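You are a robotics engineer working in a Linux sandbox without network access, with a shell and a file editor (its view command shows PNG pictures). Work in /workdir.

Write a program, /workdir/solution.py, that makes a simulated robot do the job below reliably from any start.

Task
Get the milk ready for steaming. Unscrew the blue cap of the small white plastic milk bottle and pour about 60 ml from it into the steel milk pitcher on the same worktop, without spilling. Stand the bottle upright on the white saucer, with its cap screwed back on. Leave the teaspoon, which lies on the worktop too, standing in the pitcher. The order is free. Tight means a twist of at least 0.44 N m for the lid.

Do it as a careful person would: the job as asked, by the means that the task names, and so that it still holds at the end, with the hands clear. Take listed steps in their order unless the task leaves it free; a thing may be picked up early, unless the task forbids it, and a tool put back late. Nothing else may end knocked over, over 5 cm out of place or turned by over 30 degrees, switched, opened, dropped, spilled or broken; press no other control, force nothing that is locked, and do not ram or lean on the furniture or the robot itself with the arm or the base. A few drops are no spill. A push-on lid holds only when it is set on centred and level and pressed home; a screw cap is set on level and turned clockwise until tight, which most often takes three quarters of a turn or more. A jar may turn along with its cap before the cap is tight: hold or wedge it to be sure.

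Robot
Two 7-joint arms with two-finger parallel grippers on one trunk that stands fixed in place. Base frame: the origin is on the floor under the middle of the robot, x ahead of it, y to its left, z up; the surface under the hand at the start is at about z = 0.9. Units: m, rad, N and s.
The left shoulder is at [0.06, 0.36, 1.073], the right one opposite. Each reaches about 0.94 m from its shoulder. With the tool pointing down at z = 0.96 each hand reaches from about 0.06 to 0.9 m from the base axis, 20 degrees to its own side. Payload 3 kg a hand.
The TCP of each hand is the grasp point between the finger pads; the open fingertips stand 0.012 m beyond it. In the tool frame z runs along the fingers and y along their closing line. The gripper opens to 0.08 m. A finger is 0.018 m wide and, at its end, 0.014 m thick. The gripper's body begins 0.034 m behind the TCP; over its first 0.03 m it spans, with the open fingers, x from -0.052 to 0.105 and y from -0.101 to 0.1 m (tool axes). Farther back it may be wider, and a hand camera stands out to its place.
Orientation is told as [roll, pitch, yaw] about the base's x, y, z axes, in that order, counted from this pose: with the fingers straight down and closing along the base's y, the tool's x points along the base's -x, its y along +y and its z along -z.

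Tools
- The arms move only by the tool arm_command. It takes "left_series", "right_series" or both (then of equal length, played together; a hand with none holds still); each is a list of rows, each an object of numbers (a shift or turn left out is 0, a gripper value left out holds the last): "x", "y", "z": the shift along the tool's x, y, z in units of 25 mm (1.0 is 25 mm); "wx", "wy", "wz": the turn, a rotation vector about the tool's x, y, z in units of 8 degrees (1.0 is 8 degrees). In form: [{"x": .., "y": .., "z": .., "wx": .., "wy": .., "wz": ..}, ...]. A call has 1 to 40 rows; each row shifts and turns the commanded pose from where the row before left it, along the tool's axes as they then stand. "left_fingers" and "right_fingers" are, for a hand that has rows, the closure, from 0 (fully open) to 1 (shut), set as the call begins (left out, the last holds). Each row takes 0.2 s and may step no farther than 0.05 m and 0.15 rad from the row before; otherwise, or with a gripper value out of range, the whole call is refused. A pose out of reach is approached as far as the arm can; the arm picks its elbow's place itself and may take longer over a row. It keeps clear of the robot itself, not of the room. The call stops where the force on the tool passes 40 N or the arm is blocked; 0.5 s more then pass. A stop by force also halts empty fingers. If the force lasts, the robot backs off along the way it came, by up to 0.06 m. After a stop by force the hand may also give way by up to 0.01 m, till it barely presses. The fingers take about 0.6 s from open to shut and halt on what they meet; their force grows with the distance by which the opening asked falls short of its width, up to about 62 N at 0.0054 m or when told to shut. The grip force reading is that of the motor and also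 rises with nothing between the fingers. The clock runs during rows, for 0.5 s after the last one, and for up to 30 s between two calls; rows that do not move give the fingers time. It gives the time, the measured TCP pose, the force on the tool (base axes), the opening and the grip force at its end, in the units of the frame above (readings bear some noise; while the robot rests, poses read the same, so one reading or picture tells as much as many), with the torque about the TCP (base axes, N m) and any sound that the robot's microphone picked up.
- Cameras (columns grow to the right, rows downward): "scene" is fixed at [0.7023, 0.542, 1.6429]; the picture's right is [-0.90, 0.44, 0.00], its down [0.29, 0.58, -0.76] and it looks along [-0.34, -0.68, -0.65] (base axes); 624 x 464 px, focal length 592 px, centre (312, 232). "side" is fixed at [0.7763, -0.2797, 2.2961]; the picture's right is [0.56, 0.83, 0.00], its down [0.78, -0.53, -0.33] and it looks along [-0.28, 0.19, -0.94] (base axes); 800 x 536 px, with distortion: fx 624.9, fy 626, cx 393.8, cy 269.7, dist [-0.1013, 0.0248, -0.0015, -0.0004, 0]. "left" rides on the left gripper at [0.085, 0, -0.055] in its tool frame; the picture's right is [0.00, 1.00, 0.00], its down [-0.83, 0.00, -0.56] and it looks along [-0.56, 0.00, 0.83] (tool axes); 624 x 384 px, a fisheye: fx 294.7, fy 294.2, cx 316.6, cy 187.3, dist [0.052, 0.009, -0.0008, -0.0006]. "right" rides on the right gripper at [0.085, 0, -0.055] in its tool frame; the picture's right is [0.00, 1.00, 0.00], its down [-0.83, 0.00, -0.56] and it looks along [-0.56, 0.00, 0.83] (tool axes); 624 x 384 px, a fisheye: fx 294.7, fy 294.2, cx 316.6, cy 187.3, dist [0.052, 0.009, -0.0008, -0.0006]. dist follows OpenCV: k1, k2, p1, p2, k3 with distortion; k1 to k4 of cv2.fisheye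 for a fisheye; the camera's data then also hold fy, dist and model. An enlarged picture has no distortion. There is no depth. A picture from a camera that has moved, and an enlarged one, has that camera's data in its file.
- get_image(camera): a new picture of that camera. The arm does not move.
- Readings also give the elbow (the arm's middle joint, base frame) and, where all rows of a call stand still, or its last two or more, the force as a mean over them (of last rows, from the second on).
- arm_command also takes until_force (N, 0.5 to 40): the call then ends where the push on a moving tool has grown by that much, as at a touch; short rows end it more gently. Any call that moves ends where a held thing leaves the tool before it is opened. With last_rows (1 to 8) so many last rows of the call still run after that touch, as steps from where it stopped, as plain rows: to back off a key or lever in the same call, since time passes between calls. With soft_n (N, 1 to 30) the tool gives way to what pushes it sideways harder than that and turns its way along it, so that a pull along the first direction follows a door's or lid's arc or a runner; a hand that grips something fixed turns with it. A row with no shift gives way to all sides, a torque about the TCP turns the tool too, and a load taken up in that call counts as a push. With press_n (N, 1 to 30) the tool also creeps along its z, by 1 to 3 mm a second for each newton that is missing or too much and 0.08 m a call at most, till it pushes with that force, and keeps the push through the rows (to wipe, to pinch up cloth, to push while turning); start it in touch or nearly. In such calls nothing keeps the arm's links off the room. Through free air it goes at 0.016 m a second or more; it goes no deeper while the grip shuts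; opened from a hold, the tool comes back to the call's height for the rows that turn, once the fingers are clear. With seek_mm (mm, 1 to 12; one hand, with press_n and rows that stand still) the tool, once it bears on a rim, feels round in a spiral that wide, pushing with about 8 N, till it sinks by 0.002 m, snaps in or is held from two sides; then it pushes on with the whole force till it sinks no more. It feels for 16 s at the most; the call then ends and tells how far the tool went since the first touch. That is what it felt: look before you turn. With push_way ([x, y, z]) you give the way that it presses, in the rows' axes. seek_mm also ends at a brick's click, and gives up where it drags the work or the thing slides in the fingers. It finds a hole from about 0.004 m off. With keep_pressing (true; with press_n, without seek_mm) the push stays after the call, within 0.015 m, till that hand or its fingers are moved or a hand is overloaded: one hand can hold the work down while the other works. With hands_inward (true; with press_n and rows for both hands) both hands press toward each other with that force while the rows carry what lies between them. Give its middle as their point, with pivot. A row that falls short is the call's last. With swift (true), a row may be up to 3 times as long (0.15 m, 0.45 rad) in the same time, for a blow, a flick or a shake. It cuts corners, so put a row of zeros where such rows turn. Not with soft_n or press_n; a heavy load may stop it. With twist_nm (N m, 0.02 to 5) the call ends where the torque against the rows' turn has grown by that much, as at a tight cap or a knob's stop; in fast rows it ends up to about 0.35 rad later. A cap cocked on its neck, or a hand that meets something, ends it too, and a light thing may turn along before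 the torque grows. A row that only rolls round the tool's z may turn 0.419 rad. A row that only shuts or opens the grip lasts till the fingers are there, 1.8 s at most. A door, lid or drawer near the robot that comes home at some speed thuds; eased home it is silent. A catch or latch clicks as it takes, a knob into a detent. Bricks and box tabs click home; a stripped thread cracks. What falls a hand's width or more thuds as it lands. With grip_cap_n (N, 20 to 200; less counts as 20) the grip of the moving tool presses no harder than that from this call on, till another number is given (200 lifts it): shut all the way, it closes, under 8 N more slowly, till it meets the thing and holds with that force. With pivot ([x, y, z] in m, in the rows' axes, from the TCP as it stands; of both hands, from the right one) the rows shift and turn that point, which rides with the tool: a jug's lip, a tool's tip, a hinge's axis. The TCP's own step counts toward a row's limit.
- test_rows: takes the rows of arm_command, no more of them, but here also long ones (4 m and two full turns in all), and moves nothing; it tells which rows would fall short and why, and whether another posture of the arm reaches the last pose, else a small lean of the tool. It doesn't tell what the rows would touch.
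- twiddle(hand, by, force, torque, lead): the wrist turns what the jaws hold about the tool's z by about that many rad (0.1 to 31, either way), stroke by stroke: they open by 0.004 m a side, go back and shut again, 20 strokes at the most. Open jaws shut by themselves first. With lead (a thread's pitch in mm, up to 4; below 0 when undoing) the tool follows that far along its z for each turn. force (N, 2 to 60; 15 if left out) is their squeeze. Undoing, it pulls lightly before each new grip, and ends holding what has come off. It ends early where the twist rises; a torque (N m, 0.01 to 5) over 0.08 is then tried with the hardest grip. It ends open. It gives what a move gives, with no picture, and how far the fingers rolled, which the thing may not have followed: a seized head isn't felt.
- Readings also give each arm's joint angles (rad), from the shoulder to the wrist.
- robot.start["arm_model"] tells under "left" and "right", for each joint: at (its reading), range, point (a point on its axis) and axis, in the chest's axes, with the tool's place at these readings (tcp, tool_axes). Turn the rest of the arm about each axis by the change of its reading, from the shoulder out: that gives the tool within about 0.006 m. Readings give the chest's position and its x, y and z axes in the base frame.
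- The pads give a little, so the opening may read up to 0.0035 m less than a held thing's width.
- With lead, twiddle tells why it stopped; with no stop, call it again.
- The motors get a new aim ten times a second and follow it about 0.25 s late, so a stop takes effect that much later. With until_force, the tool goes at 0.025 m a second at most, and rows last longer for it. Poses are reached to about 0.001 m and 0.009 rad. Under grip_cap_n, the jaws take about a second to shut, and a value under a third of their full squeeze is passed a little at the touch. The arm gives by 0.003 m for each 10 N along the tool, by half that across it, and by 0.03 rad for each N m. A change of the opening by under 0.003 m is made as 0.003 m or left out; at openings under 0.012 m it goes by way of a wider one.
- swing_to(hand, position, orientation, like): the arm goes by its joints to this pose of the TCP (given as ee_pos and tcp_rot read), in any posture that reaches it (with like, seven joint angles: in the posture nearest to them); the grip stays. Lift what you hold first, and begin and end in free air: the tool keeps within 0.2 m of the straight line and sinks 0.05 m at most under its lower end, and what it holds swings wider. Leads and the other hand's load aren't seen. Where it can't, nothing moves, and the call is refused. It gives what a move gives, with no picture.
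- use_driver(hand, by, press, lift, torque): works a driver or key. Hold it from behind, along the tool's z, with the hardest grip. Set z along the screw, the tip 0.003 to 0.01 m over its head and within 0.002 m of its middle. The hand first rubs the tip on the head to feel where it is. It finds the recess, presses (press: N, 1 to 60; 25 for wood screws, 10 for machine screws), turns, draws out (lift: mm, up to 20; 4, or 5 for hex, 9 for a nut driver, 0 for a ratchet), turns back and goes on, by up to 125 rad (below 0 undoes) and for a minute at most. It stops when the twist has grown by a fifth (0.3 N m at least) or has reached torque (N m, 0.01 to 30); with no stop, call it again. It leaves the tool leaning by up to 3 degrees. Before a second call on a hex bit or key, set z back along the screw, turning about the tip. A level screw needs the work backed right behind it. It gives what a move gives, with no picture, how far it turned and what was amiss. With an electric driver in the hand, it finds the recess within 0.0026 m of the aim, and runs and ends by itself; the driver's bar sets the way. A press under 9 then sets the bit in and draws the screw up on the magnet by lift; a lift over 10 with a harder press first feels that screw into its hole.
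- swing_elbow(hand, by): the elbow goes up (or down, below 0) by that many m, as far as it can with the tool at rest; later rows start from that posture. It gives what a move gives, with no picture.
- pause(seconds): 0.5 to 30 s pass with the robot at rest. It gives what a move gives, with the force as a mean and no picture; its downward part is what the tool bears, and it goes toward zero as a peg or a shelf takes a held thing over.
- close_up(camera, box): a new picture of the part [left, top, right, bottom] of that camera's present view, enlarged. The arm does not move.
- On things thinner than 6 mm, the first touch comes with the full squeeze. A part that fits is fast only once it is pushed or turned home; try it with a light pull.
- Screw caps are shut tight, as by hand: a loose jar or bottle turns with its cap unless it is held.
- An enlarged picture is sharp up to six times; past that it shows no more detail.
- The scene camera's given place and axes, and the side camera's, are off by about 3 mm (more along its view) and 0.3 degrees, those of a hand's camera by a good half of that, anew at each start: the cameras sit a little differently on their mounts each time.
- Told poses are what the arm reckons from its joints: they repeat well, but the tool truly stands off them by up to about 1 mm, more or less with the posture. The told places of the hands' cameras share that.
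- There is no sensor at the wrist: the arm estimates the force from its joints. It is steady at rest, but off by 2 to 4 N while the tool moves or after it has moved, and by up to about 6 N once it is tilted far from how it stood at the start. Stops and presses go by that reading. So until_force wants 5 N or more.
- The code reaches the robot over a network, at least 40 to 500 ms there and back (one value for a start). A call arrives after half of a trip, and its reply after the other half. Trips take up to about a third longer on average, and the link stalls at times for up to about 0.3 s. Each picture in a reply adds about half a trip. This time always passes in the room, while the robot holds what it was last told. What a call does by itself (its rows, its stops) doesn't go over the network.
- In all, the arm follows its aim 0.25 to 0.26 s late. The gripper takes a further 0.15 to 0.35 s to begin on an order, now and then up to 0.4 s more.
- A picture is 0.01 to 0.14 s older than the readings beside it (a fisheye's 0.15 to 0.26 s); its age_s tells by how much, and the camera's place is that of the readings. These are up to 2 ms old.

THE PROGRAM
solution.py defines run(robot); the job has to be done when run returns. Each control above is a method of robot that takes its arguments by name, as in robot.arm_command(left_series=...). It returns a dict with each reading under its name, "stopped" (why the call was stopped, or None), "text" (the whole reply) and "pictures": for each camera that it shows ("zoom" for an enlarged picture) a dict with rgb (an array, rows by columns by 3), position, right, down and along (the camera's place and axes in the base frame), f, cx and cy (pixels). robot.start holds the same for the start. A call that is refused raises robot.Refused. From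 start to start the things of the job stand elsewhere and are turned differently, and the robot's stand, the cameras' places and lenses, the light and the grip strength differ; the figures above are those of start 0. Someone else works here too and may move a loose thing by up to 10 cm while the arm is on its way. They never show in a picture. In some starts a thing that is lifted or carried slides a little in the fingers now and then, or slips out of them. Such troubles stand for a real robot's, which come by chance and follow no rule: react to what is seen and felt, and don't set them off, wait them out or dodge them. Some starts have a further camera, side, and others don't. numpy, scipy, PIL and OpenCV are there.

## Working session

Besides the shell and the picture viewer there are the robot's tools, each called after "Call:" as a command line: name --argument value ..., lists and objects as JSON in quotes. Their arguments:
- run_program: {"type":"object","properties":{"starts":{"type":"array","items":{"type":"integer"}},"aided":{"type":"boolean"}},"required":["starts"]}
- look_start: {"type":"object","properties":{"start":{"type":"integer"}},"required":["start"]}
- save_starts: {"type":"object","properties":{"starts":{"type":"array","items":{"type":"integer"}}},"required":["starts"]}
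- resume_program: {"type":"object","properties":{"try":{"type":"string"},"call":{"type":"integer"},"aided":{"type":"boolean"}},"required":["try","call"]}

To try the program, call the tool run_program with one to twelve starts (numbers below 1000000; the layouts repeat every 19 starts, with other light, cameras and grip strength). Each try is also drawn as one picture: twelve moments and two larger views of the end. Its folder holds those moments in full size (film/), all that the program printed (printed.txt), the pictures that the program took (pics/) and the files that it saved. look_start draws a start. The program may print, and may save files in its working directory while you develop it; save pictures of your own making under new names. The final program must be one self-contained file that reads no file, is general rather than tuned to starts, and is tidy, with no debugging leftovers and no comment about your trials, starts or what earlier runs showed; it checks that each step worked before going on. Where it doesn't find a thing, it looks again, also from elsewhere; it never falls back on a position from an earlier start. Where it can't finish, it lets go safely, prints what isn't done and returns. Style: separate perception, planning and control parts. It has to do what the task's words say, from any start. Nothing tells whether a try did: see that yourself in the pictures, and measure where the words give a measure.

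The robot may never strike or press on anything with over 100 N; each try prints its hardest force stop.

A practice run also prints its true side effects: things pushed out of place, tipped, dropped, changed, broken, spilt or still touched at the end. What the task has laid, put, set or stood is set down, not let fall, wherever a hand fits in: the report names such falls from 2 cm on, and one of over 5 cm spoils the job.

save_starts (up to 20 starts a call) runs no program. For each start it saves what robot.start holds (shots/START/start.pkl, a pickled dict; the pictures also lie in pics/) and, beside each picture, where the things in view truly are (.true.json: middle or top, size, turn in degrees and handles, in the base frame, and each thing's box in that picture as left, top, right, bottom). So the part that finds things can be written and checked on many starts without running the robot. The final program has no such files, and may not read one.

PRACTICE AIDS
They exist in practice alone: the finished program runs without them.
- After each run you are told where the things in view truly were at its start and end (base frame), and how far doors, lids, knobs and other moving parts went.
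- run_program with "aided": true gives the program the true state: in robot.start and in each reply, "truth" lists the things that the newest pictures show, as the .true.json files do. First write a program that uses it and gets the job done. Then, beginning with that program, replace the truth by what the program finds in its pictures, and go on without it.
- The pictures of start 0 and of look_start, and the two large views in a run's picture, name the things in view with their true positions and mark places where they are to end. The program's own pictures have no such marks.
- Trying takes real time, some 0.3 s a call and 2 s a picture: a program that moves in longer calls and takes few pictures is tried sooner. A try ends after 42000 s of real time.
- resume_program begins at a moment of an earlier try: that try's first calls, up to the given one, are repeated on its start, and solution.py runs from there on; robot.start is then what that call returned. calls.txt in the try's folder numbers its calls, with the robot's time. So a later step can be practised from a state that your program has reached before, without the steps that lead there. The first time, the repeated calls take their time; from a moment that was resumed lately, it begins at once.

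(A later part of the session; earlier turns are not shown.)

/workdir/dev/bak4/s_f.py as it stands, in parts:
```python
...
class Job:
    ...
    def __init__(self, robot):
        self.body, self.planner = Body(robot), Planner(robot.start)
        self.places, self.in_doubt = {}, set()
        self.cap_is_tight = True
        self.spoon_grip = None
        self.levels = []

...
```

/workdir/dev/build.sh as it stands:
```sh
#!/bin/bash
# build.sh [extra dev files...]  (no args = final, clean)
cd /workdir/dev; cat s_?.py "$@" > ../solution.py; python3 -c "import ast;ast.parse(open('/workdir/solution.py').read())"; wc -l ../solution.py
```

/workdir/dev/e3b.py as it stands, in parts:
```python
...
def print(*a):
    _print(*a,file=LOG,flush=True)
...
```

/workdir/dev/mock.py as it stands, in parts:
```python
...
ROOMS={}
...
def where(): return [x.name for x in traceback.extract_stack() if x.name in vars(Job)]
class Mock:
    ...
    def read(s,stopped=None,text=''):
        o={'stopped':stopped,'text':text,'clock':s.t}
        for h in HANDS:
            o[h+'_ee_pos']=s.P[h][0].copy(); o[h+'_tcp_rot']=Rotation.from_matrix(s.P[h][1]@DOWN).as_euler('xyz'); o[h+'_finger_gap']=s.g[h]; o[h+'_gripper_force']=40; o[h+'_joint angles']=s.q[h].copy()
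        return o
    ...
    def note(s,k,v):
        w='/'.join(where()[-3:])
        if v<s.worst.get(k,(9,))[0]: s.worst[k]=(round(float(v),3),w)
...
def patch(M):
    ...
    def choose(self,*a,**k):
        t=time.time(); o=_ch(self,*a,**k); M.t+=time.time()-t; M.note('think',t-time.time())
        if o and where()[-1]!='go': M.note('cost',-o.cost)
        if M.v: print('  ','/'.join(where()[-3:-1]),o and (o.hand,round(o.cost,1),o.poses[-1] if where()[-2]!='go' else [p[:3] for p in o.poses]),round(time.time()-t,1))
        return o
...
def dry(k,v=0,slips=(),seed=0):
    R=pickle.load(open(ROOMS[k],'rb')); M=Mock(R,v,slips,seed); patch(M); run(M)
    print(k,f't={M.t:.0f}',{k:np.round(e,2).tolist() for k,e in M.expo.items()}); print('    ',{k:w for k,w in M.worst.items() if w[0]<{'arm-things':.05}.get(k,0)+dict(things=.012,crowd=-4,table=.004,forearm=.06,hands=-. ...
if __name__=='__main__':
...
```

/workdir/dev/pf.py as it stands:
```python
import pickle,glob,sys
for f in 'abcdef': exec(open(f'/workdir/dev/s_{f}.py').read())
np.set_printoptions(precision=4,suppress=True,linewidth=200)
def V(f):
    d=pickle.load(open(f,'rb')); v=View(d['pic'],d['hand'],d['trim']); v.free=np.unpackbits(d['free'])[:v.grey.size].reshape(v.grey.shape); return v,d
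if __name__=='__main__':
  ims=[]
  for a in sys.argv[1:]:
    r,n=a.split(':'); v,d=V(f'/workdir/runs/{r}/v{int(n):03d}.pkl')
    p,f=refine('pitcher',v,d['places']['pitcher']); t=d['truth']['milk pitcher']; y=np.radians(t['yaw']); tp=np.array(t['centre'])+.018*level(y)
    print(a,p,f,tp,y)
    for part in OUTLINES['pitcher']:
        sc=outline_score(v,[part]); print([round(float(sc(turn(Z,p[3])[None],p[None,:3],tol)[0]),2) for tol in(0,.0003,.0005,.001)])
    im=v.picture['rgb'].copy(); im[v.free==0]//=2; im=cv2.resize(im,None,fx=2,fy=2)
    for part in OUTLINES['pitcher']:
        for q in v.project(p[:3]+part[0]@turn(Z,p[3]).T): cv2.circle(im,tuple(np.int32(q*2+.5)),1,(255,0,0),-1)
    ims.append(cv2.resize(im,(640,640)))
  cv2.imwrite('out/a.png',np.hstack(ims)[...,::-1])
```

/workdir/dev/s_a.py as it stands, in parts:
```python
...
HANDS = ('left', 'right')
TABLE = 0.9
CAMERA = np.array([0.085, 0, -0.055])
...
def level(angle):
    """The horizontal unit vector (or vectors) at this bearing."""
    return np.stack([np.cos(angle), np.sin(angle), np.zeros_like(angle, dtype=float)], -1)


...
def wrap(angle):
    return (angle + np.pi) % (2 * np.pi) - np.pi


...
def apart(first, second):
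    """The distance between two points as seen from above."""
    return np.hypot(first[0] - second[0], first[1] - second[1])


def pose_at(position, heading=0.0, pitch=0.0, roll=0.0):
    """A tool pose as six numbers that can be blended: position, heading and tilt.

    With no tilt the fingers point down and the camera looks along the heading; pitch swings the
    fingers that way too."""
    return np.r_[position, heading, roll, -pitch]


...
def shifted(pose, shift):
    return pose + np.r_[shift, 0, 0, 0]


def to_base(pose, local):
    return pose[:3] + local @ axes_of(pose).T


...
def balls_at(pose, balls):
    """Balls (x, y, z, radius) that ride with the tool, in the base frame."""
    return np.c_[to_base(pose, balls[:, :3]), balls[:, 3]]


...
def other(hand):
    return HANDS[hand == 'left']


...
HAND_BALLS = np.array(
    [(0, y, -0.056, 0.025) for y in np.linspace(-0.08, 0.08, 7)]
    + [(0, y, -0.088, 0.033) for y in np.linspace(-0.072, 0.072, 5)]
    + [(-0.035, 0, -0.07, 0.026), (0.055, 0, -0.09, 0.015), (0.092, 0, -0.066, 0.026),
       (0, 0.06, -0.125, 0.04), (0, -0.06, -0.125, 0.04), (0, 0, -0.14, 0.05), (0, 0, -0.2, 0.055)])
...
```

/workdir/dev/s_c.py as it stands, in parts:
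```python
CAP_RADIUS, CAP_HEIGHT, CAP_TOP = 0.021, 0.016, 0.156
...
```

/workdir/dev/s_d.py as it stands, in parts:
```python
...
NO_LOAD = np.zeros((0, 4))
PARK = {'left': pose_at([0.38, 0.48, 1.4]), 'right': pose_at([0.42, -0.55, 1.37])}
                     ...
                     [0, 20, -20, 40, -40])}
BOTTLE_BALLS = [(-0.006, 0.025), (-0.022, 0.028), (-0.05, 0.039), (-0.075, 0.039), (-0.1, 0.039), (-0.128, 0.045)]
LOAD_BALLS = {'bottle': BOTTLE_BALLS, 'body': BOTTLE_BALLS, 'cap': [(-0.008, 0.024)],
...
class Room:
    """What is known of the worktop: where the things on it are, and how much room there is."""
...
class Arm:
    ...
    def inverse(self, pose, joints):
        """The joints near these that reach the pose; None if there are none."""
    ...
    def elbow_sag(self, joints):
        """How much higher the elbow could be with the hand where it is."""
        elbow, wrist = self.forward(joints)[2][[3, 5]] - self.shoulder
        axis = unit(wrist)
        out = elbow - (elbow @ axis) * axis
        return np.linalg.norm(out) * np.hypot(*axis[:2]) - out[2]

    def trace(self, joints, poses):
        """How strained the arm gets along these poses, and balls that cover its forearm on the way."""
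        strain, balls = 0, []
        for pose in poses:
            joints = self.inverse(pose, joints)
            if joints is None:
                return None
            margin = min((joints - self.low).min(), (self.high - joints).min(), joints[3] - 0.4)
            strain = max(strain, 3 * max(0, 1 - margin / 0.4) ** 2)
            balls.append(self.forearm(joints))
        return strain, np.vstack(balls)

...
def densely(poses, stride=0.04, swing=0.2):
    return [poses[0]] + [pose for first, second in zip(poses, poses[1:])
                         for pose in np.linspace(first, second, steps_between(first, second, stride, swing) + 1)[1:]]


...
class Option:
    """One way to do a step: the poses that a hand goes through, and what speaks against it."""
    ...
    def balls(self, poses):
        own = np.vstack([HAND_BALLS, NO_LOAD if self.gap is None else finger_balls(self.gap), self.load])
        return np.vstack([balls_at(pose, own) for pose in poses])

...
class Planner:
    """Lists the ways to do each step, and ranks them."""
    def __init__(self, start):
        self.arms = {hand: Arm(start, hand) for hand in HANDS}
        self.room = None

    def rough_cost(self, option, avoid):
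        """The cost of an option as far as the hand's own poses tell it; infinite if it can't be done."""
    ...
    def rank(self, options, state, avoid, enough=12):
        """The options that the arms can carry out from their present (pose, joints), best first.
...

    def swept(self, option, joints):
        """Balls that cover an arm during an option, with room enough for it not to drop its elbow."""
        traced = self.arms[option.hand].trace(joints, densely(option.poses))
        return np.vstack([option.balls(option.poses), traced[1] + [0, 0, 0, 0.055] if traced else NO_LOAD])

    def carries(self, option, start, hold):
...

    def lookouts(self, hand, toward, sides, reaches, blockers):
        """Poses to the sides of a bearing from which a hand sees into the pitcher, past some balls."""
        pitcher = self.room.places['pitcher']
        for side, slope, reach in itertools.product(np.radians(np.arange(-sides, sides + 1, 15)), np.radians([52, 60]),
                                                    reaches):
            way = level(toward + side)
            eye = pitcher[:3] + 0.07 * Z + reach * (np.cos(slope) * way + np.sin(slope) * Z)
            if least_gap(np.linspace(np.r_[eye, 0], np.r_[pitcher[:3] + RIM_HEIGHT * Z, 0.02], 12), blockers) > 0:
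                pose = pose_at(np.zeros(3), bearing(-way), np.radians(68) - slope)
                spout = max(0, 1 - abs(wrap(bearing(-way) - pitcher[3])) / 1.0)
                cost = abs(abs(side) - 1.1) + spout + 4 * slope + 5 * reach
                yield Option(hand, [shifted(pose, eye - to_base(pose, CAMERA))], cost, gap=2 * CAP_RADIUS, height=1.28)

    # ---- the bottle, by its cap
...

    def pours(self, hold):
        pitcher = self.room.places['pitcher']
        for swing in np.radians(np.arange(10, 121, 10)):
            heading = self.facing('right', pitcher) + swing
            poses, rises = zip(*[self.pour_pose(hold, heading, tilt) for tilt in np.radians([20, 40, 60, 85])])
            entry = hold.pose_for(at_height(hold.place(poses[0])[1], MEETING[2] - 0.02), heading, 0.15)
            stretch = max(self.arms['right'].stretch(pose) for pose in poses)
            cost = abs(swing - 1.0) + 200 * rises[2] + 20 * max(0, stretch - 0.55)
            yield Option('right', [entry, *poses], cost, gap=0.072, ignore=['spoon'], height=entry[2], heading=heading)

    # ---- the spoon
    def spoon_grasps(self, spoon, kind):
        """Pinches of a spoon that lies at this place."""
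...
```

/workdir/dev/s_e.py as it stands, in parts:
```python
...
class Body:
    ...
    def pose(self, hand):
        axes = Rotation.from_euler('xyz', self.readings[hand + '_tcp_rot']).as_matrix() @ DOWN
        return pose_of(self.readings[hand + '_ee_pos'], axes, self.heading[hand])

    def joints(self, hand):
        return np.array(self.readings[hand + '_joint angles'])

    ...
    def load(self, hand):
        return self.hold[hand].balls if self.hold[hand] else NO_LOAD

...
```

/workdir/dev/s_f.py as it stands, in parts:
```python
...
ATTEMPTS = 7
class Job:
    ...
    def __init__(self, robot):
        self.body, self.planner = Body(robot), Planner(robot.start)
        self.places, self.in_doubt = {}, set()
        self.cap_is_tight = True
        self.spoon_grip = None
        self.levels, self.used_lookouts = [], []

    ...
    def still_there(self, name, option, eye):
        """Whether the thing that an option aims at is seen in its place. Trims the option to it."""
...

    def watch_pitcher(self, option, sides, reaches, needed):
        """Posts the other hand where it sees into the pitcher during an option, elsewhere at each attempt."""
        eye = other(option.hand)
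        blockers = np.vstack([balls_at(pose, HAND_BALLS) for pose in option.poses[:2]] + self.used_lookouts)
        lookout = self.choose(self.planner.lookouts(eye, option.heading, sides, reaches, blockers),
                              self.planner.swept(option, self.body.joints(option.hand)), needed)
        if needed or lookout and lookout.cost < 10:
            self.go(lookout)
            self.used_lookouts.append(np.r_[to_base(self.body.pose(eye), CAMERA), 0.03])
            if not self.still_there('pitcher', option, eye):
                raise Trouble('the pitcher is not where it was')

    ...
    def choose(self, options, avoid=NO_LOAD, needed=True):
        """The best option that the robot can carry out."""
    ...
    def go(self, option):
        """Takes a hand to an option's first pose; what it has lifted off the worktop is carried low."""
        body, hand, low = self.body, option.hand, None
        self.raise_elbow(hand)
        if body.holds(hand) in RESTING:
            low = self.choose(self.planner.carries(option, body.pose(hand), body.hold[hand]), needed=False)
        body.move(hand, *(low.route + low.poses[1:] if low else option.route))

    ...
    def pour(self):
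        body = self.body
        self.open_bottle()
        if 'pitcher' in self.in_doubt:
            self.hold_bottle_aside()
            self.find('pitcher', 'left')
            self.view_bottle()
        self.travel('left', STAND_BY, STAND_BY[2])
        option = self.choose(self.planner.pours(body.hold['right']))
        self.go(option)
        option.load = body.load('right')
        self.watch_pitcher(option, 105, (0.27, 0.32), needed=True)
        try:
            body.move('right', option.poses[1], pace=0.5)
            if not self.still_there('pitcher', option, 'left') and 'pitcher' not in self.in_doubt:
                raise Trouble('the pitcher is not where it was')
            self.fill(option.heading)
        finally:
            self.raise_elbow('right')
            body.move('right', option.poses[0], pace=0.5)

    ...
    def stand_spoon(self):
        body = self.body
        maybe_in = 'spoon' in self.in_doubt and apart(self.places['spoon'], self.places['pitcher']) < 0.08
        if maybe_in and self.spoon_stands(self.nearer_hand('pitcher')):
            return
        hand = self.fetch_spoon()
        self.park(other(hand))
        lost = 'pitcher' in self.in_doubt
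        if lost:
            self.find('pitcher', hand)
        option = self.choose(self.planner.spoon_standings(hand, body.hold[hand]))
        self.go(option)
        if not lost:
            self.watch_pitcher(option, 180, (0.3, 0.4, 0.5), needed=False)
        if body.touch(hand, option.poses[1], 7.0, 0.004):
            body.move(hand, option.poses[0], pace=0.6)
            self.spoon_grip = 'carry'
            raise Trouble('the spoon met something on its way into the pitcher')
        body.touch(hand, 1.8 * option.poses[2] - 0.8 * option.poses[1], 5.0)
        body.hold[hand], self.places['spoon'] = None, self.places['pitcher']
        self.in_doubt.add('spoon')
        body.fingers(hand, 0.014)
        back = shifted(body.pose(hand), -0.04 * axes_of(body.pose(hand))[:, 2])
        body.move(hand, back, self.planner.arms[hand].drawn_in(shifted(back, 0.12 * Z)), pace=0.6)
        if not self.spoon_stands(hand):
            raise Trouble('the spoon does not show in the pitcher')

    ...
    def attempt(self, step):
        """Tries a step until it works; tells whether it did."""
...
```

```bash
cd /workdir/dev; python3 - <<'E'
def sub(f,a,b,n=1):
    s=open(f).read(); assert s.count(a)==n,(f,a,s.count(a)); open(f,'w').write(s.replace(a,b))
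sub('s_d.py','''    def swept(self, option, joints):
        """Balls that cover an arm during an option, with room enough for it not to drop its elbow."""
        traced = self.arms[option.hand].trace(joints, densely(option.poses))
        return np.vstack([option.balls(option.poses), traced[1] + [0, 0, 0, 0.055] if traced else NO_LOAD])
''','''    def swept(self, option, joints, hold):
        """Balls that cover an arm and what it holds during an option."""
        traced = self.arms[option.hand].trace(joints, densely(option.poses))
        return np.vstack([option.balls(option.poses), *(balls_at(pose, hold.balls) for pose in option.poses),
                          traced[1] + [0, 0, 0, 0.012] if traced else NO_LOAD])
''')
sub('s_d.py','''    def lookouts(self, hand, toward, sides, reaches, blockers):
        """Poses to the sides of a bearing from which a hand sees into the pitcher, past some balls."""
        pitcher = self.room.places['pitcher']
        for side, slope, reach in itertools.product(np.radians(np.arange(-sides, sides + 1, 15)), np.radians([52, 60]),
                                                    reaches):
            way = level(toward + side)
''','''    def lookouts(self, option, hold):
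        """Poses, not used before, from which the other hand sees into the pitcher during an option."""
        pitcher, (sides, reaches) = self.room.places['pitcher'], LOOKOUTS[hold.name]
        blockers = np.vstack([balls_at(pose, HAND_BALLS) for pose in option.poses[:2]] + self.used_lookouts)
        for side, slope, reach in itertools.product(np.radians(sides), np.radians([52, 60]), reaches):
            way = level(option.heading + side)
''')
sub('s_d.py','''                yield Option(hand, [shifted(pose, eye - to_base(pose, CAMERA))], cost, gap=2 * CAP_RADIUS, height=1.28)
''','''                yield Option(other(option.hand), [shifted(pose, eye - to_base(pose, CAMERA))], cost,
                             gap=2 * CAP_RADIUS, height=1.28, eye=np.r_[eye, 0.03])
''')
sub('s_d.py','''        self.room = None
''','''        self.room, self.used_lookouts = None, []
''')
sub('s_d.py','''BOTTLE_BALLS =''','''# For each thing held over the pitcher: the sides (in degrees) and distances from which the other hand may watch.
LOOKOUTS = {'body': (range(-105, 106, 15), (0.27, 0.32)), 'spoon': (range(-180, 180, 15), (0.3, 0.4, 0.5))}
BOTTLE_BALLS =''')
sub('s_d.py','''    def pours(self, hold):
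''','''    def pours(self, hold, joints):
        """Ways to pour, from one side of the pitcher after another, that leave room for the left hand to watch."""
''')
sub('s_d.py','''            yield Option('right', [entry, *poses], cost, gap=0.072, ignore=['spoon'], height=entry[2], heading=heading)
''','''            pour = Option('right', [entry, *poses], cost, gap=0.072, ignore=['spoon'], height=entry[2], heading=heading)
            swept = self.swept(pour, joints, hold)
            pour.cost += max(7, min([np.inf] + [self.rough_cost(each, swept) for each in self.lookouts(pour, hold)]))
            yield pour
''')
sub('s_f.py','''    def watch_pitcher(self, option, sides, reaches, needed):
        """Posts the other hand where it sees into the pitcher during an option, elsewhere at each attempt."""
        eye = other(option.hand)
        blockers = np.vstack([balls_at(pose, HAND_BALLS) for pose in option.poses[:2]] + self.used_lookouts)
        lookout = self.choose(self.planner.lookouts(eye, option.heading, sides, reaches, blockers),
                              self.planner.swept(option, self.body.joints(option.hand)), needed)
        if needed or lookout and lookout.cost < 10:
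            self.go(lookout)
            self.used_lookouts.append(np.r_[to_base(self.body.pose(eye), CAMERA), 0.03])
            if not self.still_there('pitcher', option, eye):
''','''    def watch_pitcher(self, option, needed):
        """Posts the other hand where it sees into the pitcher while an option is carried out."""
        planner, hold = self.planner, self.body.hold[option.hand]
        swept = planner.swept(option, self.body.joints(option.hand), hold)
        lookout = self.choose(planner.lookouts(option, hold), swept, needed)
        if needed or lookout and lookout.cost < 10:
            self.go(lookout)
            planner.used_lookouts.append(lookout.eye)
            if not self.still_there('pitcher', option, lookout.hand):
''')
sub('s_f.py',"self.levels, self.used_lookouts = [], []","self.levels = []")
sub('s_f.py',"""        option = self.choose(self.planner.pours(body.hold['right']))
        self.go(option)
        option.load = body.load('right')
        self.watch_pitcher(option, 105, (0.27, 0.32), needed=True)""","""        option = self.choose(self.planner.pours(body.hold['right'], body.joints('right')))
        self.go(option)
        self.watch_pitcher(option, needed=True)""")
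sub('s_f.py',"self.watch_pitcher(option, 180, (0.3, 0.4, 0.5), needed=False)","self.watch_pitcher(option, needed=False)")
sub('mock.py',"if o and where()[-1]!='go': M.note('cost',-o.cost)","if o and where()[-2]!='go': M.note('cost',-o.cost+7*(where()[-2]=='pour'))")
sub('mock.py',"forearm=.06","forearm=.05")
E
./build.sh wrap.py; python3 names.py; (python3 mock.py 'range(10)' > out/m1.txt 2>&1 &  python3 mock.py 'range(10,19)' > out/m2.txt 2>&1; wait); cat out/m1.txt out/m2.txt | cut -c1-420
```

```text
1880 ../solution.py
undefined set()
unused ['resumed', '__getattr__'] []
self? {'__dict__'}
long [1802, 1813, 1822, 1823, 1830, 1845, 1848, 1858, 1863, 1869, 1870]
0 t=410 {'bottle': [0.84, 0.28], 'cap': [0.0, 1.0], 'spoon': [0.03, 0.68]}
     {}
1 t=408 {'bottle': [0.72, 0.34], 'cap': [0.0, 0.86], 'spoon': [0.03, 0.46]}
     {}
2 t=416 {'bottle': [0.79, 0.42], 'cap': [0.0, 0.8], 'spoon': [0.03, 0.43]}
     {'crowd': (-6.82, 'attempt/stand_spoon')}
3 t=365 {'bottle': [0.48, 0.29], 'cap': [0.0, 0.78], 'spoon': [0.27, 0.42]}
     {}
4 t=397 {'bottle': [0.7, 0.52], 'cap': [0.0, 0.73], 'spoon': [0.09, 0.43]}
     {}
5 t=409 {'bottle': [0.82, 0.28], 'cap': [0.0, 1.13], 'spoon': [0.17, 0.49]}
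     {}
6 t=413 {'bottle': [0.74, 0.41], 'cap': [0.0, 1.07], 'spoon': [0.11, 0.48]}
     {'cost': (-10.373, 'attempt/pour/choose')}
7 t=408 {'bottle': [0.65, 0.37], 'cap': [0.0, 0.97], 'spoon': [0.18, 0.43]}
     {'things': (0.003, 'attempt/stand_spoon/go'), 'arm-things': (0.027, 'stand_spoon/fetch_spoon/lift_spoon')}
8 t=464 {'bottle': [0.9, 0.4], 'cap': [0.0, 0.93], 'spoon': [0.48, 0.44]}
     {}
9 t=450 {'bottle': [0.61, 1.02], 'cap': [0.0, 0.83], 'spoon': [0.18, 0.42]}
     {'crowd': (-22.956, 'open_bottle/bring_bottle/lift'), 'cost': (-35.831, 'lift/approach/choose')}
10 t=364 {'bottle': [0.38, 0.42], 'cap': [0.0, 1.07], 'spoon': [0.03, 0.52]}
     {'arm-things': (0.044, 'stand_spoon/fetch_spoon/lift_spoon')}
11 t=408 {'bottle': [0.83, 0.28], 'cap': [0.0, 0.89], 'spoon': [0.03, 0.56]}
     {}
12 t=393 {'bottle': [0.58, 0.49], 'cap': [0.0, 0.91], 'spoon': [0.03, 0.47]}
     {}
Trouble: the robot refused a call (step)
13 t=461 {'bottle': [0.27, 0.43], 'cap': [0.0, 0.78], 'spoon': [0.37, 1.33]}
     {'forearm': (0.017, 'attempt/stand_spoon'), 'joint': (0.05, 'attempt/stand_spoon/go'), 'unreach': (-1.0, 'attempt/stand_spoon/go')}
14 t=419 {'bottle': [0.86, 0.28], 'cap': [0.0, 0.84], 'spoon': [0.03, 0.77]}
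     {'crowd': (-9.658, 'stand_spoon/fetch_spoon/lift_spoon'), 'joint': (0.097, 'attempt/stand_spoon'), 'cost': (-10.084, 'lift_spoon/approach/choose')}
15 t=475 {'bottle': [0.51, 0.41], 'cap': [0.0, 0.88], 'spoon': [0.14, 1.04]}
     {}
16 t=462 {'bottle': [0.61, 0.28], 'cap': [0.0, 1.11], 'spoon': [0.59, 0.54]}
     {}
17 t=404 {'bottle': [0.63, 0.28], 'cap': [0.0, 1.09], 'spoon': [0.03, 0.41]}
     {}
18 t=420 {'bottle': [0.79, 0.28], 'cap': [0.0, 0.87], 'spoon': [0.03, 0.46]}
     {}
```

```bash
cd /workdir/dev; python3 mock.py '[13]' 2 | tail -42 | cut -c1-330; python3 mock.py '[9]' 1 | head -5 | cut -c1-250;  python3 mock.py '[7]' 1 | tail -9 | cut -c1-330
```

```text
   312 put_down/put_down ('l', array([ 0.503, -0.244,  0.913, -0.938,  0.   ,  0.   ]))
   314 put_down/put_down ('l', array([ 0.503, -0.244,  0.913, -0.938,  0.   ,  0.   ]))
   316 put_down/put_down ('l', array([ 0.503, -0.244,  0.948, -0.938,  0.   ,  0.   ]))
   324 park/travel ('l', array([ 0.38,  0.48,  1.4 ,  0.  ,  0.  , -0.  ]))
   fetch_spoon/kind_of_pinch ('right', np.float64(1.7), array([ 0.518, -0.264,  0.916, -0.938,  0.   ,  0.489])) 0.2
   lift_spoon/approach ('right', np.float64(1.7), array([ 0.518, -0.264,  0.916, -0.938,  0.   ,  0.489])) 0.2
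   330 approach/go ('r', array([ 0.518, -0.264,  1.056, -0.938,  0.   ,  0.489]))
   335 lift_spoon/approach ('r', array([ 0.518, -0.264,  1.056, -0.938,  0.   ,  0.489]))
   337 lift_spoon/approach ('r', array([ 0.518, -0.264,  0.941, -0.938,  0.   ,  0.489]))
   344 fetch_spoon/lift_spoon ('r', array([ 0.518, -0.264,  0.916, -0.938,  0.   ,  0.489]))
   346 fetch_spoon/lift_spoon ('r', array([ 0.518, -0.264,  0.917, -0.938,  0.   ,  0.489]))
   351 fetch_spoon/lift_spoon ('r', array([ 0.518, -0.264,  0.945, -0.938,  0.   ,  0.489]))
   attempt/stand_spoon ('right', np.float64(1.6), array([ 0.512,  0.095,  1.004,  0.788,  0.   , -0.925])) 0.2
   stand_spoon/go ('right', np.float64(7.7), [array([ 0.518, -0.264,  0.961]), array([ 0.402, -0.075,  0.961]), array([ 0.402, -0.075,  1.128]), array([0.526, 0.109, 1.128])]) 0.3
   360 stand_spoon/go ('r', array([ 0.429, -0.035,  1.128,  0.111, -0.   , -0.925]))
   363 stand_spoon/go ('r', array([ 0.524,  0.106,  1.128,  0.775,  0.   , -0.925]))
   stand_spoon/watch_pitcher ('left', np.float64(5.8), array([ 0.444,  0.231,  1.256, -1.045,  0.   , -0.279])) 0.1
   368 watch_pitcher/go ('l', array([ 0.444,  0.231,  1.256, -1.045,  0.   , -0.279]))
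   378 attempt/stand_spoon ('r', array([ 0.524,  0.105,  1.124,  0.776,  0.   , -0.925]))
   387 attempt/stand_spoon ('r', array([ 0.524,  0.105,  1.124,  0.776,  0.   , -0.925]))
Trouble: the robot refused a call (step)
   391 attempt/recover ('l', array([ 0.432,  0.252,  1.342, -1.045,  0.   , -0.279]))
   395 park/travel ('l', array([ 0.38,  0.48,  1.4 ,  0.  , -0.  , -0.  ]))
   attempt/stand_spoon ('right', np.float64(2.7), array([ 0.51 ,  0.101,  1.004,  0.09 ,  0.   , -0.925])) 0.1
   stand_spoon/go ('right', np.float64(2.6), [array([0.524, 0.105, 1.128]), array([0.529, 0.102, 1.128])]) 0.1
   399 stand_spoon/go ('r', array([ 0.529,  0.102,  1.128,  0.09 ,  0.   , -0.925]))
   stand_spoon/watch_pitcher ('left', np.float64(6.0), array([ 0.606,  0.086,  1.177, -3.314,  0.   , -0.279])) 0.2
   408 watch_pitcher/go ('l', array([ 0.579,  0.1  ,  1.28 ,  2.97 ,  0.   , -0.279]))
   411 watch_pitcher/go ('l', array([ 0.606,  0.086,  1.177, -3.314,  0.   , -0.279]))
   420 attempt/stand_spoon ('r', array([ 0.512,  0.101,  1.019,  0.09 ,  0.   , -0.925]))
   424 attempt/stand_spoon ('r', array([ 0.51 ,  0.101,  1.004,  0.09 ,  0.   , -0.925]))
   426 attempt/stand_spoon ('r', array([ 0.51 ,  0.101,  1.004,  0.09 ,  0.   , -0.925]))
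   430 attempt/stand_spoon ('r', array([ 0.478,  0.098,  1.148,  0.09 ,  0.   , -0.925]))
   439 park/travel ('l', array([ 0.39 ,  0.46 ,  1.395, -0.181, -0.   , -0.015]))
   441 park/travel ('l', array([ 0.38,  0.48,  1.4 ,  0.  , -0.  , -0.  ]))
   442 stand_spoon/spoon_stands ('r', array([ 0.478,  0.098,  1.148,  0.09 ,  0.   , -0.925]))
   spoon_stands/find ('right', np.float64(0.0), array([0.519, 0.101, 1.2  , 0.788, 0.   , 0.   ])) 0.0
   448 find/go ('r', array([ 0.519,  0.101,  1.2  ,  0.788, -0.   , -0.   ]))
   455 let_go/recover ('r', array([ 0.512,  0.094,  1.29 ,  0.788, -0.   , -0.   ]))
   460 park/travel ('r', array([ 0.42, -0.55,  1.37,  0.  ,  0.  , -0.  ]))
13 t=460 {'bottle': [0.27, 0.43], 'cap': [0.0, 0.78], 'spoon': [0.37, 1.33]}
     {'forearm': (0.017, 'attempt/stand_spoon'), 'joint': (0.05, 'attempt/stand_spoon/go'), 'unreach': (-1.0, 'attempt/stand_spoon/go')}
   lift/approach ('right', np.float64(35.8), array([ 0.425, -0.427,  1.054,  1.214,  0.   ,  0.   ])) 0.1
   bring_bottle/put_aside ('right', np.float64(11.3), array([ 0.54 , -0.12 ,  1.054,  0.464,  0.   ,  0.   ])) 0.6
   put_aside/go ('right', np.float64(20.9), [array([ 0.425, -0.427,  1.19 ]), array([ 0.54, -0.12,  1.19]), array([ 0.54 , -0.12 ,  1.089])]) 0.2
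   lift/approach ('left', np.float64(0.0), array([ 0.54 , -0.12 ,  1.054, -0.785,  0.   ,  0.   ])) 0.1
   open_bottle/hand_over ('left', np.float64(0.0), array([ 0.52 ,  0.045,  1.243, -1.571,  0.   ,  0.   ])) 0.0
   stand_bottle/find ('right', np.float64(0.0), array([ 0.725, -0.147,  1.2  ,  0.31 ,  0.   ,  0.   ])) 0.0
   fetch_spoon/kind_of_pinch ('left', np.float64(5.6), array([ 0.878,  0.176,  0.916, -2.174,  0.   ,  0.611])) 0.1
   lift_spoon/approach ('left', np.float64(5.6), array([ 0.878,  0.176,  0.916, -2.174,  0.   ,  0.611])) 0.1
   attempt/stand_spoon ('left', np.float64(0.2), array([ 0.592,  0.152,  1.006, -1.082,  0.   , -0.803])) 0.2
   stand_spoon/go ('left', np.float64(10.0), [array([0.878, 0.176, 0.945]), array([0.74 , 0.155, 0.945]), array([0.74 , 0.155, 1.13 ]), array([0.601, 0.134, 1.13 ])]) 0.1
   stand_spoon/watch_pitcher ('right', np.float64(5.7), array([ 0.593,  0.055,  1.177,  1.536,  0.   , -0.279])) 0.1
   spoon_stands/find ('left', np.float64(0.0), array([ 0.597,  0.143,  1.2  , -0.384,  0.   ,  0.   ])) 0.0
7 t=407 {'bottle': [0.65, 0.37], 'cap': [0.0, 0.97], 'spoon': [0.18, 0.43]}
     {'things': (0.003, 'attempt/stand_spoon/go'), 'arm-things': (0.027, 'stand_spoon/fetch_spoon/lift_spoon')}
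```

```bash
cd /workdir/dev; cat > dbg2.py <<'E'
import sys
src=open('mock.py').read().split("if __name__")[0]; exec(src)
_c=Mock.check
def check(s,h):
    _c(s,h); w=where()
    if w[-2:]==['stand_spoon','go']: print(s.q[h], round(s.arms[h].elbow_sag(s.q[h]),3), s.P[h][0])
Mock.check=check; ATTEMPTS=1
dry(13,0)
E
python3 dbg2.py | awk 'NR%3==0' | head -30; cat > fa3.py <<'E'
from pf import *
rows=[]
for r in sorted(glob.glob('/workdir/runs/017_*')):
    R=pickle.load(open(r+'/room.pkl','rb')); P=Planner(R['start'])
    for f in sorted(glob.glob(r+'/v*.pkl')):
        d=pickle.load(open(f,'rb'))
        if d['pic'].get('model')!='fisheye' or 'stand_spoon' not in d['where']: continue
        for h in HANDS:
            p,q=d['state'][h]
            if abs(p[5])>.4: print(f[14:],h,p,q,round(P.arms[h].elbow_sag(q),3))
E
python3 fa3.py | cut -c1-170
```

```text
[-0.152  0.061  0.227  2.285  0.44   1.116  0.742] 0.0 [ 0.516 -0.261  0.961]
[-0.106  0.041  0.275  2.306  0.412  1.14   0.683] 0.0 [ 0.493 -0.223  0.961]
[-0.019  0.031  0.363  2.313  0.362  1.178  0.597] 0.0 [ 0.453 -0.158  0.961]
[0.067 0.054 0.449 2.283 0.306 1.209 0.537] 0.0 [ 0.416 -0.099  0.961]
[0.103 0.074 0.483 2.261 0.277 1.222 0.517] 0.0 [ 0.402 -0.075  0.961]
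[0.109 0.019 0.489 2.295 0.269 1.177 0.528] 0.0 [ 0.402 -0.075  0.969]
[ 0.128 -0.128  0.509  2.385  0.238  1.052  0.566] 0.001 [ 0.402 -0.075  0.992]
[ 0.145 -0.321  0.552  2.503  0.165  0.876  0.65 ] 0.005 [ 0.402 -0.075  1.026]
[ 0.125 -0.513  0.635  2.614  0.045  0.688  0.779] 0.015 [ 0.402 -0.075  1.063]
[ 0.056 -0.686  0.745  2.696 -0.073  0.525  0.911] 0.035 [ 0.402 -0.075  1.096]
[-0.017 -0.818  0.834  2.744 -0.141  0.41   1.002] 0.059 [ 0.402 -0.075  1.119]
[-0.046 -0.868  0.866  2.759 -0.161  0.368  1.034] 0.07 [ 0.402 -0.075  1.128]
[-0.088 -0.776  0.877  2.721 -0.195  0.257  0.982] 0.057 [ 0.418 -0.052  1.128]
[-0.219 -0.516  0.937  2.587 -0.309  0.03   0.838] 0.027 [0.457 0.006 1.128]
[-0.487 -0.184  1.168  2.375 -0.487 -0.094  0.664] 0.004 [0.499 0.069 1.128]
[-1.946 -0.068  2.757  2.255  0.159 -0.101 -0.116] 0.0 [0.524 0.106 1.128]
Trouble: the robot refused a call (step)
     {'joint': (0.05, 'let_go/put_aside/go'), 'unreach': (-1.0, 'attempt/stand_spoon/go')}
017_start38/v170.pkl right [ 0.7051 -0.0051  1.0562  2.7904  0.0017  0.607 ] [ 0.265  0.468  0.386  1.609 -0.878  0.899 -1.707] 0.003
017_start38/v174.pkl right [ 0.7023 -0.0067  0.9401  2.7907  0.0009  0.614 ] [ 0.312  0.602  0.302  1.674 -1.044  0.75  -1.51 ] 0.003
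017_start38/v186.pkl right [ 0.3291 -0.0052  1.129   1.9514  0.0008 -0.808 ] [ 0.075 -0.536  0.508  2.499  1.138  1.264 -1.881] 0.012
017_start39/v171.pkl left [ 0.5527  0.0396  1.0559 -1.4476  0.0017  0.611 ] [ 0.487  0.435  0.286  1.517 -0.489  1.705 -0.611] 0.001
017_start39/v175.pkl left [ 0.5521  0.0352  0.9409 -1.4553  0.0009  0.613 ] [ 0.489  0.555  0.274  1.63  -0.524  1.501 -0.518] 0.002
017_start39/v186.pkl left [ 0.3954  0.0038  1.1299 -1.1561 -0.0039 -0.804 ] [ 0.593 -0.471  0.244  2.613  1.056  0.377 -1.185] 0.002
017_start40/v167.pkl left [0.5635 0.1616 1.0557 1.4597 0.0046 0.492 ] [ 0.049 -0.023  0.194  2.18   0.595  1.007  1.372] 0.0
017_start40/v171.pkl left [ 0.5637  0.1611  0.9411  1.4552 -0.0046  0.485 ] [0.07  0.159 0.211 2.267 0.681 0.754 1.218] 0.0
017_start40/v183.pkl left [ 0.4639  0.1001  1.1281 -1.2555 -0.0035 -0.921 ] [ 0.529 -0.461 -0.059  2.59   1.178  0.634 -1.656] 0.0
017_start41/v144.pkl right [ 0.6571  0.0345  1.0563 -0.6807 -0.0009  0.611 ] [0.251 0.81  0.326 0.969 0.326 1.632 1.169] 0.003
017_start41/v148.pkl right [ 0.6592  0.0347  0.9406 -0.6807 -0.0009  0.611 ] [0.253 0.881 0.305 1.129 0.323 1.422 1.07 ] 0.003
017_start41/v160.pkl right [ 0.4321  0.1092  1.129   1.2437 -0.0023 -0.801 ] [ 0.92  -0.119  0.014  2.302  0.89   0.283 -1.087] 0.0
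017_start46/v160.pkl left [ 0.8298  0.1811  1.0559 -2.082  -0.      0.518 ] [ 0.316  0.827  0.051  0.937 -0.565  1.328 -1.609] 0.0
017_start46/v164.pkl left [ 0.8603  0.1733  0.9402 -2.0731 -0.0064  0.522 ] [ 0.328  1.14   0.028  0.668 -0.564  1.292 -1.588] 0.0
017_start46/v182.pkl left [ 0.8402  0.1903  1.0573 -2.1151  0.0036  0.522 ] [ 0.307  0.843  0.035  0.913 -0.555  1.304 -1.658] 0.0
017_start46/v186.pkl left [ 0.8681  0.1842  0.9407 -2.1437 -0.0045  0.524 ] [ 0.307  1.096  0.021  0.756 -0.565  1.206 -1.646] 0.0
017_start46/v197.pkl left [ 0.8392  0.1873  1.0564 -2.128   0.      0.527 ] [ 0.309  0.838  0.04   0.925 -0.567  1.299 -1.66 ] 0.0
017_start46/v201.pkl left [ 0.869   0.184   0.9407 -2.1343  0.0045  0.52  ] [ 0.304  1.101  0.028  0.744 -0.565  1.21  -1.639] 0.0
017_start46/v219.pkl right [ 0.5124  0.1342  1.0563  2.6823 -0.0035  0.609 ] [ 0.541  0.389  0.503  1.696 -0.869  1.192 -1.299] 0.004
017_start46/v223.pkl right [0.5088 0.1388 0.9406 2.7358 0.0061 0.614 ] [ 0.574  0.532  0.449  1.773 -1.021  1.033 -1.157] 0.005
017_start46/v235.pkl right [ 0.5106  0.1388  1.0561  2.7696 -0.0044  0.611 ] [ 0.504  0.375  0.534  1.73  -0.894  1.129 -1.351] 0.004
017_start46/v239.pkl right [0.5094 0.1393 0.9409 2.7404 0.0044 0.615 ] [ 0.531  0.546  0.501  1.768 -1.049  1.049 -1.15 ] 0.007
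017_start46/v271.pkl left [ 0.6232  0.0316  1.056   1.1859 -0.0026  0.607 ] [0.312 0.335 0.075 1.717 0.641 1.171 1.29 ] 0.0
017_start46/v275.pkl left [0.6199 0.032  0.9404 1.2584 0.0044 0.614 ] [0.316 0.456 0.096 1.84  0.733 0.939 1.187] 0.0
017_start46/v288.pkl left [ 0.5474 -0.0788  1.1293 -0.7273 -0.0023 -0.806 ] [ 0.469  0.04   0.258  2.21  -0.056  0.086  0.049] 0.0
017_start49/v170.pkl right [ 0.5539  0.1978  1.0563  3.3851 -0.0026  0.609 ] [ 0.522  0.456  0.429  1.669 -0.867  0.71  -1.937] 0.004
017_start49/v174.pkl right [0.5546 0.1992 0.9404 3.3429 0.0035 0.614 ] [ 0.607  0.618  0.316  1.677 -1.068  0.607 -1.689] 0.003
017_start49/v201.pkl right [0.5252 0.157  1.0551 3.2782 0.     0.49  ] [ 0.487  0.339  0.449  1.799 -0.7    0.78  -1.946] 0.002
017_start49/v205.pkl right [0.5235 0.1549 0.9411 3.2582 0.     0.489 ] [ 0.546  0.492  0.358  1.854 -0.901  0.628 -1.73 ] 0.003
017_start49/v217.pkl right [ 0.3707  0.0258  1.1273  1.2315  0.0035 -0.929 ] [ 0.291 -0.524  0.586  2.587  1.534  0.503 -1.541] 0.014
017_start52/v177.pkl left [ 0.8529  0.1972  1.056  -3.6122  0.0037  0.489 ] [ 0.065  0.637  0.161  1.354  0.07   0.689 -3.484] 0.001
017_start52/v181.pkl left [ 0.8517  0.1984  0.9405 -3.6262  0.      0.487 ] [-0.016  0.78   0.262  1.438 -0.042  0.478 -3.464] 0.003
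017_start52/v204.pkl left [ 0.8266  0.2188  1.055  -3.6237 -0.0092  0.485 ] [-0.14   0.555  0.375  1.527 -0.075  0.627 -3.437] 0.003
017_start52/v208.pkl left [ 0.8247  0.2149  0.941  -3.6222  0.0037  0.487 ] [-0.129  0.703  0.358  1.6   -0.122  0.415 -3.426] 0.005
017_start52/v221.pkl left [ 0.3885  0.1802  1.1276  0.871   0.     -0.925 ] [ 0.112 -0.693  0.688  2.604 -0.562  1.152  1.796] 0.033
017_start54/v180.pkl left [ 0.8788  0.0692  1.0557 -3.3959 -0.0009  0.524 ] [ 0.218  0.902  0.239  0.93  -0.305  0.813 -2.925] 0.001
017_start54/v184.pkl left [ 0.8943  0.066   0.941  -3.3979 -0.0009  0.524 ] [ 0.234  1.105  0.218  0.857 -0.333  0.682 -2.911] 0.001
017_start56/v169.pkl right [ 0.5067  0.1784  1.056   3.7564 -0.0046  0.489 ] [ 0.553  0.298  0.354  1.892 -0.436  0.529 -2.559] 0.001
017_start56/v173.pkl right [ 0.5034  0.1775  0.9412  3.7564 -0.0046  0.489 ] [ 0.635  0.466  0.236  1.943 -0.656  0.323 -2.354] 0.001
017_start56/v185.pkl right [ 0.3969  0.0616  1.127   1.2365  0.0063 -0.921 ] [ 0.48  -0.318  0.443  2.456  1.445  0.356 -1.531] 0.003
017_start56/v211.pkl right [ 0.3962  0.0646  1.1281  1.244  -0.0028 -0.921 ] [ 1.3   -0.3   -0.3    2.48   1.203  0.138 -1.412] 0.001
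017_start56/v237.pkl right [ 0.3962  0.0647  1.127   1.247   0.0083 -0.932 ] [ 1.857 -0.483 -0.979  2.609 -0.037 -0.049 -0.457] 0.025
017_start56/v264.pkl right [ 0.3956  0.0652  1.1275  1.2495 -0.0049 -0.918 ] [ 1.834 -0.475 -0.967  2.606 -0.108 -0.033 -0.394] 0.024
017_start56/v291.pkl right [ 0.3961  0.0652  1.1273  1.243   0.     -0.925 ] [ 1.845 -0.476 -0.986  2.606 -0.154 -0.044 -0.353] 0.025
017_start56/v318.pkl right [ 0.3958  0.065   1.1278  1.243  -0.0014 -0.925 ] [ 1.843 -0.478 -0.981  2.606 -0.136 -0.042 -0.368] 0.025
017_start56/v345.pkl right [ 0.3932  0.0669  1.1275  1.6005 -0.0049 -0.925 ] [ 1.639 -0.38  -0.745  2.445  0.937  0.415 -1.534] 0.011
017_start57/v160.pkl left [ 0.7043 -0.0081  1.0558 -3.4566 -0.0017  0.613 ] [ 0.489  0.38   0.03   1.808 -0.351  0.37  -2.655] 0.0
017_start57/v164.pkl left [ 0.7019 -0.0092  0.9411 -3.4951  0.0026  0.613 ] [ 0.513  0.559 -0.028  1.848 -0.457  0.143 -2.569] 0.0
017_start57/v176.pkl left [ 0.3329 -0.0261  1.1295 -1.3019  0.0039 -0.796 ] [ 0.867 -0.52   0.12   2.672  0.934  0.34  -1.1  ] 0.001
017_start58/v157.pkl left [ 0.5523  0.0359  1.0569 -1.4376  0.0044  0.609 ] [ 0.513  0.44   0.262  1.504 -0.476  1.71  -0.607] 0.001
017_start58/v161.pkl left [ 0.5518  0.0334  0.9405 -1.4577 -0.0035  0.613 ] [ 0.51   0.555  0.251  1.625 -0.51   1.499 -0.527] 0.002
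017_start58/v174.pkl left [ 0.49   -0.0282  1.0558 -1.3894 -0.0017  0.611 ] [ 0.597  0.471  0.319  1.456 -0.412  1.794 -0.44 ] 0.002
017_start58/v178.pkl left [ 0.4893 -0.031   0.9408 -1.3532  0.0061  0.614 ] [ 0.597  0.588  0.302  1.571 -0.426  1.587 -0.333] 0.003
017_start58/v189.pkl left [ 0.3948  0.0015  1.1287 -1.1592  0.007  -0.803 ] [ 0.583 -0.468  0.264  2.611  1.063  0.368 -1.189] 0.002
017_start66/v161.pkl left [ 0.7181  0.2142  1.056   0.508  -0.      0.487 ] [0.12  0.749 0.007 0.974 0.284 1.812 0.648] 0.0
017_start66/v165.pkl left [0.7259 0.2123 0.941  0.517  0.     0.489 ] [0.127 0.831 0.005 1.124 0.284 1.587 0.597] 0.0
017_start66/v177.pkl left [ 0.5218  0.038   1.1273 -0.954   0.0014 -0.923 ] [ 1.728 -0.48  -1.201  2.517 -0.497 -0.023 -0.084] 0.031
```

```bash
cd /workdir/dev; python3 - <<'E'
def sub(f,a,b,n=1):
    s=open(f).read(); assert s.count(a)==n,(f,a,s.count(a)); open(f,'w').write(s.replace(a,b))
sub('s_d.py',"(self.high - joints).min(), joints[3] - 0.4)","(self.high - joints).min(), joints[3] - 0.4, abs(joints[5]) + 0.2)")
E
cat > far.py <<'E'
from pf import *
import time
R=pickle.load(open('/workdir/runs/017_start54/room.pkl','rb')); P=Planner(R['start']); pl=dict(R['places']); P.room=Room(pl,R['bare'],R['open'])
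state={}
for h in HANDS:
    a=P.arms[h]; q=np.array(R['start'][h+'_joint angles']); p0=pose_at(R['start'][h+'_ee_pos'])
    for p in densely([p0,PARK[h]]): q=a.inverse(p,q)
    state[h]=(PARK[h],q)
av={h:NO_LOAD for h in HANDS}
for x in map(float,sys.argv[1].split(',')):
    row=[]
    for yaw in range(-180,180,30):
        pl['spoon']=np.array([x,.09,TABLE,np.radians(yaw)]); r='-'
        for kind in 'stand','carry','reach':
            o=P.rank(P.spoon_grasps(pl['spoon'],kind),state,av,1)
            if o and (kind!='stand' or o[0].cost<12):
                g=o[0].poses[2]; al=(to_base(g,np.array([0,0,.012]))-pl['spoon'][:3])@level(pl['spoon'][3])
                r='%s%.0f/%.0f,p%.0f,k%.0f'%(kind[0],o[0].cost,al*1e3,-np.degrees(g[5]),np.degrees(wrap(2*(g[3]-pl['spoon'][3]))/2)); break
        row.append(r)
    print(x,round(apart([x,.09],P.arms['left'].shoulder),3),*row,flush=True)
E
(python3 far.py 0.9,0.92,0.94 > out/m1.txt & python3 far.py 0.96,0.979,1.0 > out/m2.txt; wait); cat out/m1.txt out/m2.txt
```

```text
0.9 0.883 c1/2,p-30,k0 c2/3,p-42,k0 c3/2,p-30,k0 s7/-26,p-42,k24 s4/-25,p-35,k-12 s1/-25,p-35,k0 s0/-25,p-35,k0 s0/-25,p-35,k0 c4/18,p-30,k0 c3/1,p15,k0 c2/-13,p30,k-0 c2/-13,p-30,k0
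0.92 0.902 c2/2,p-30,k0 c3/3,p-42,k0 c9/5,p-42,k-40 - c5/2,p30,k20 s1/-24,p-28,k0 s0/-25,p-35,k0 s1/-25,p-42,k0 c9/15,p-42,k-40 c6/4,p-42,k20 c3/2,p30,k-0 c2/2,p30,k0
0.94 0.921 c3/3,p-42,k0 c6/3,p-42,k0 - - c8/0,p-42,k40 s1/-25,p-35,k0 s0/-25,p-35,k0 s6/-26,p-42,k-24 - - c7/5,p-42,k40 c3/3,p-42,k0
0.96 0.94 r3/38,p-35,k0 r7/50,p-42,k-20 - - r10/-30,p-42,k40 s2/-25,p-42,k0 s2/-25,p-42,k0 r9/-44,p-42,k-20 - - r9/50,p-35,k40 r4/38,p-35,k0
0.979 0.958 r4/49,p-35,k0 - - - r12/-55,p-42,k40 r5/-53,p-35,k0 r3/-53,p-35,k0 - - - r10/51,p-42,k40 r4/49,p-35,k0
1.0 0.978 - - - - - - - - - - - -
```

```bash
cd /workdir/dev; cat moved.py | head -30; python3 moved.py 2>/dev/null | tail -12; cat > far2.py <<'E'
from pf import *
exec(open('mock.py').read().split('def where')[0].split("np.set_printoptions")[1].split('\n',1)[1])
for k in sorted(ROOMS):
    p=pickle.load(open(ROOMS[k],'rb'))['places']; s=p['spoon']
    print(k,s[:2],round(np.degrees(s[3])),'d %.3f'%min(apart(s,[.06,.36]),apart(s,[.06,-.36])),'| bottle',p['bottle'][:2],'saucer',p['saucer'][:2],'pitcher',p['pitcher'][:2])
E
python3 far2.py
```

```text
import glob,re,sys,numpy as np
for f in sorted(sum([glob.glob(f'/workdir/runs/{p}/log.txt') for p in sys.argv[1:]],[])):
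    last={};call='';hands={};ev=[]
    for l in open(f):
        if re.match(r'\d+ t=',l):
            call=' '.join(l.split()[:3])
            for h,p in re.findall(r'\| ([lr]) \[([^\]]*)\]',l): hands[h]=np.array(eval(p))
        m=re.match(r'\s+T (.*) \[(.*)\] (\S+) (\S+)',l)
        if m and m[1]!='lid':
            p=np.array(eval(m[2]));n=m[1]
            if n in last and np.hypot(*(p-last[n][0])[:2])>0.012 and abs(p[2]-last[n][0][2])<0.004 and p[2]<0.99 and min(np.linalg.norm(h-p) for h in hands.values())>0.09:
                ev.append(f'{n} {last[n][0][:2]}->{p[:2]} yaw {last[n][1]}->{m[3]} @{call} hand {min(np.linalg.norm(h-p) for h in hands.values()):.2f}')
            last[n]=(p,m[3])
    if ev: print(f.split('/')[3],*ev,sep='\n    ')
0 [ 0.7345 -0.0153] -20 d 0.758 | bottle [ 0.4616 -0.1564] saucer [ 0.6579 -0.1633] pitcher [ 0.3266 -0.0146]
1 [0.549  0.0714] 97 d 0.568 | bottle [ 0.4793 -0.15  ] saucer [ 0.6828 -0.2159] pitcher [0.3929 0.0153]
2 [0.5678 0.1329] -84 d 0.556 | bottle [ 0.4034 -0.2378] saucer [ 0.7171 -0.1127] pitcher [0.4615 0.1116]
3 [0.635  0.0538] 141 d 0.651 | bottle [ 0.4313 -0.1125] saucer [ 0.6016 -0.1602] pitcher [0.43   0.1021]
4 [ 0.427  -0.0865] 121 d 0.458 | bottle [ 0.4147 -0.241 ] saucer [ 0.659  -0.1307] pitcher [0.506 0.06 ]
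5 [0.6075 0.1248] 62 d 0.596 | bottle [ 0.4439 -0.1459] saucer [ 0.681  -0.1298] pitcher [0.4043 0.1902]
6 [0.4694 0.0378] -3 d 0.521 | bottle [ 0.3951 -0.1883] saucer [ 0.6223 -0.2831] pitcher [0.6332 0.1829]
7 [0.8898 0.2049] 67 d 0.844 | bottle [ 0.4585 -0.1763] saucer [ 0.768  -0.1329] pitcher [0.5965 0.1431]
8 [0.8631 0.1816] -119 d 0.823 | bottle [ 0.4028 -0.2392] saucer [ 0.7136 -0.1751] pitcher [ 0.5383 -0.0694]
9 [0.7002 0.1957] -150 d 0.661 | bottle [ 0.4253 -0.4273] saucer [ 0.7335 -0.1167] pitcher [0.5175 0.0442]
10 [0.5743 0.0969] 61 d 0.578 | bottle [ 0.419  -0.1752] saucer [ 0.695  -0.0147] pitcher [0.345  0.0699]
11 [0.5829 0.205 ] 12 d 0.545 | bottle [ 0.4616 -0.1959] saucer [ 0.7126 -0.2502] pitcher [0.3699 0.019 ]
12 [0.6347 0.1579] 132 d 0.609 | bottle [ 0.5083 -0.1509] saucer [ 0.6475 -0.2361] pitcher [ 0.6395 -0.0258]
13 [0.6758 0.123 ] 45 d 0.660 | bottle [ 0.3977 -0.111 ] saucer [ 0.5909 -0.0605] pitcher [0.5192 0.1015]
14 [0.8706 0.174 ] -51 d 0.832 | bottle [ 0.4372 -0.1661] saucer [ 0.6899 -0.1232] pitcher [0.3834 0.1752]
15 [0.7812 0.1428] 166 d 0.753 | bottle [ 0.6141 -0.0564] saucer [ 0.7391 -0.067 ] pitcher [0.528  0.1177]
16 [0.9011 0.064 ] 165 d 0.892 | bottle [ 0.5541 -0.0938] saucer [ 0.6953 -0.0907] pitcher [0.4294 0.2066]
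17 [0.5635 0.1436] 93 d 0.548 | bottle [ 0.5191 -0.084 ] saucer [ 0.675  -0.1683] pitcher [0.6454 0.1861]
18 [0.5304 0.1956] 35 d 0.498 | bottle [ 0.505  -0.1606] saucer [ 0.6759 -0.3208] pitcher [0.3952 0.0546]
```

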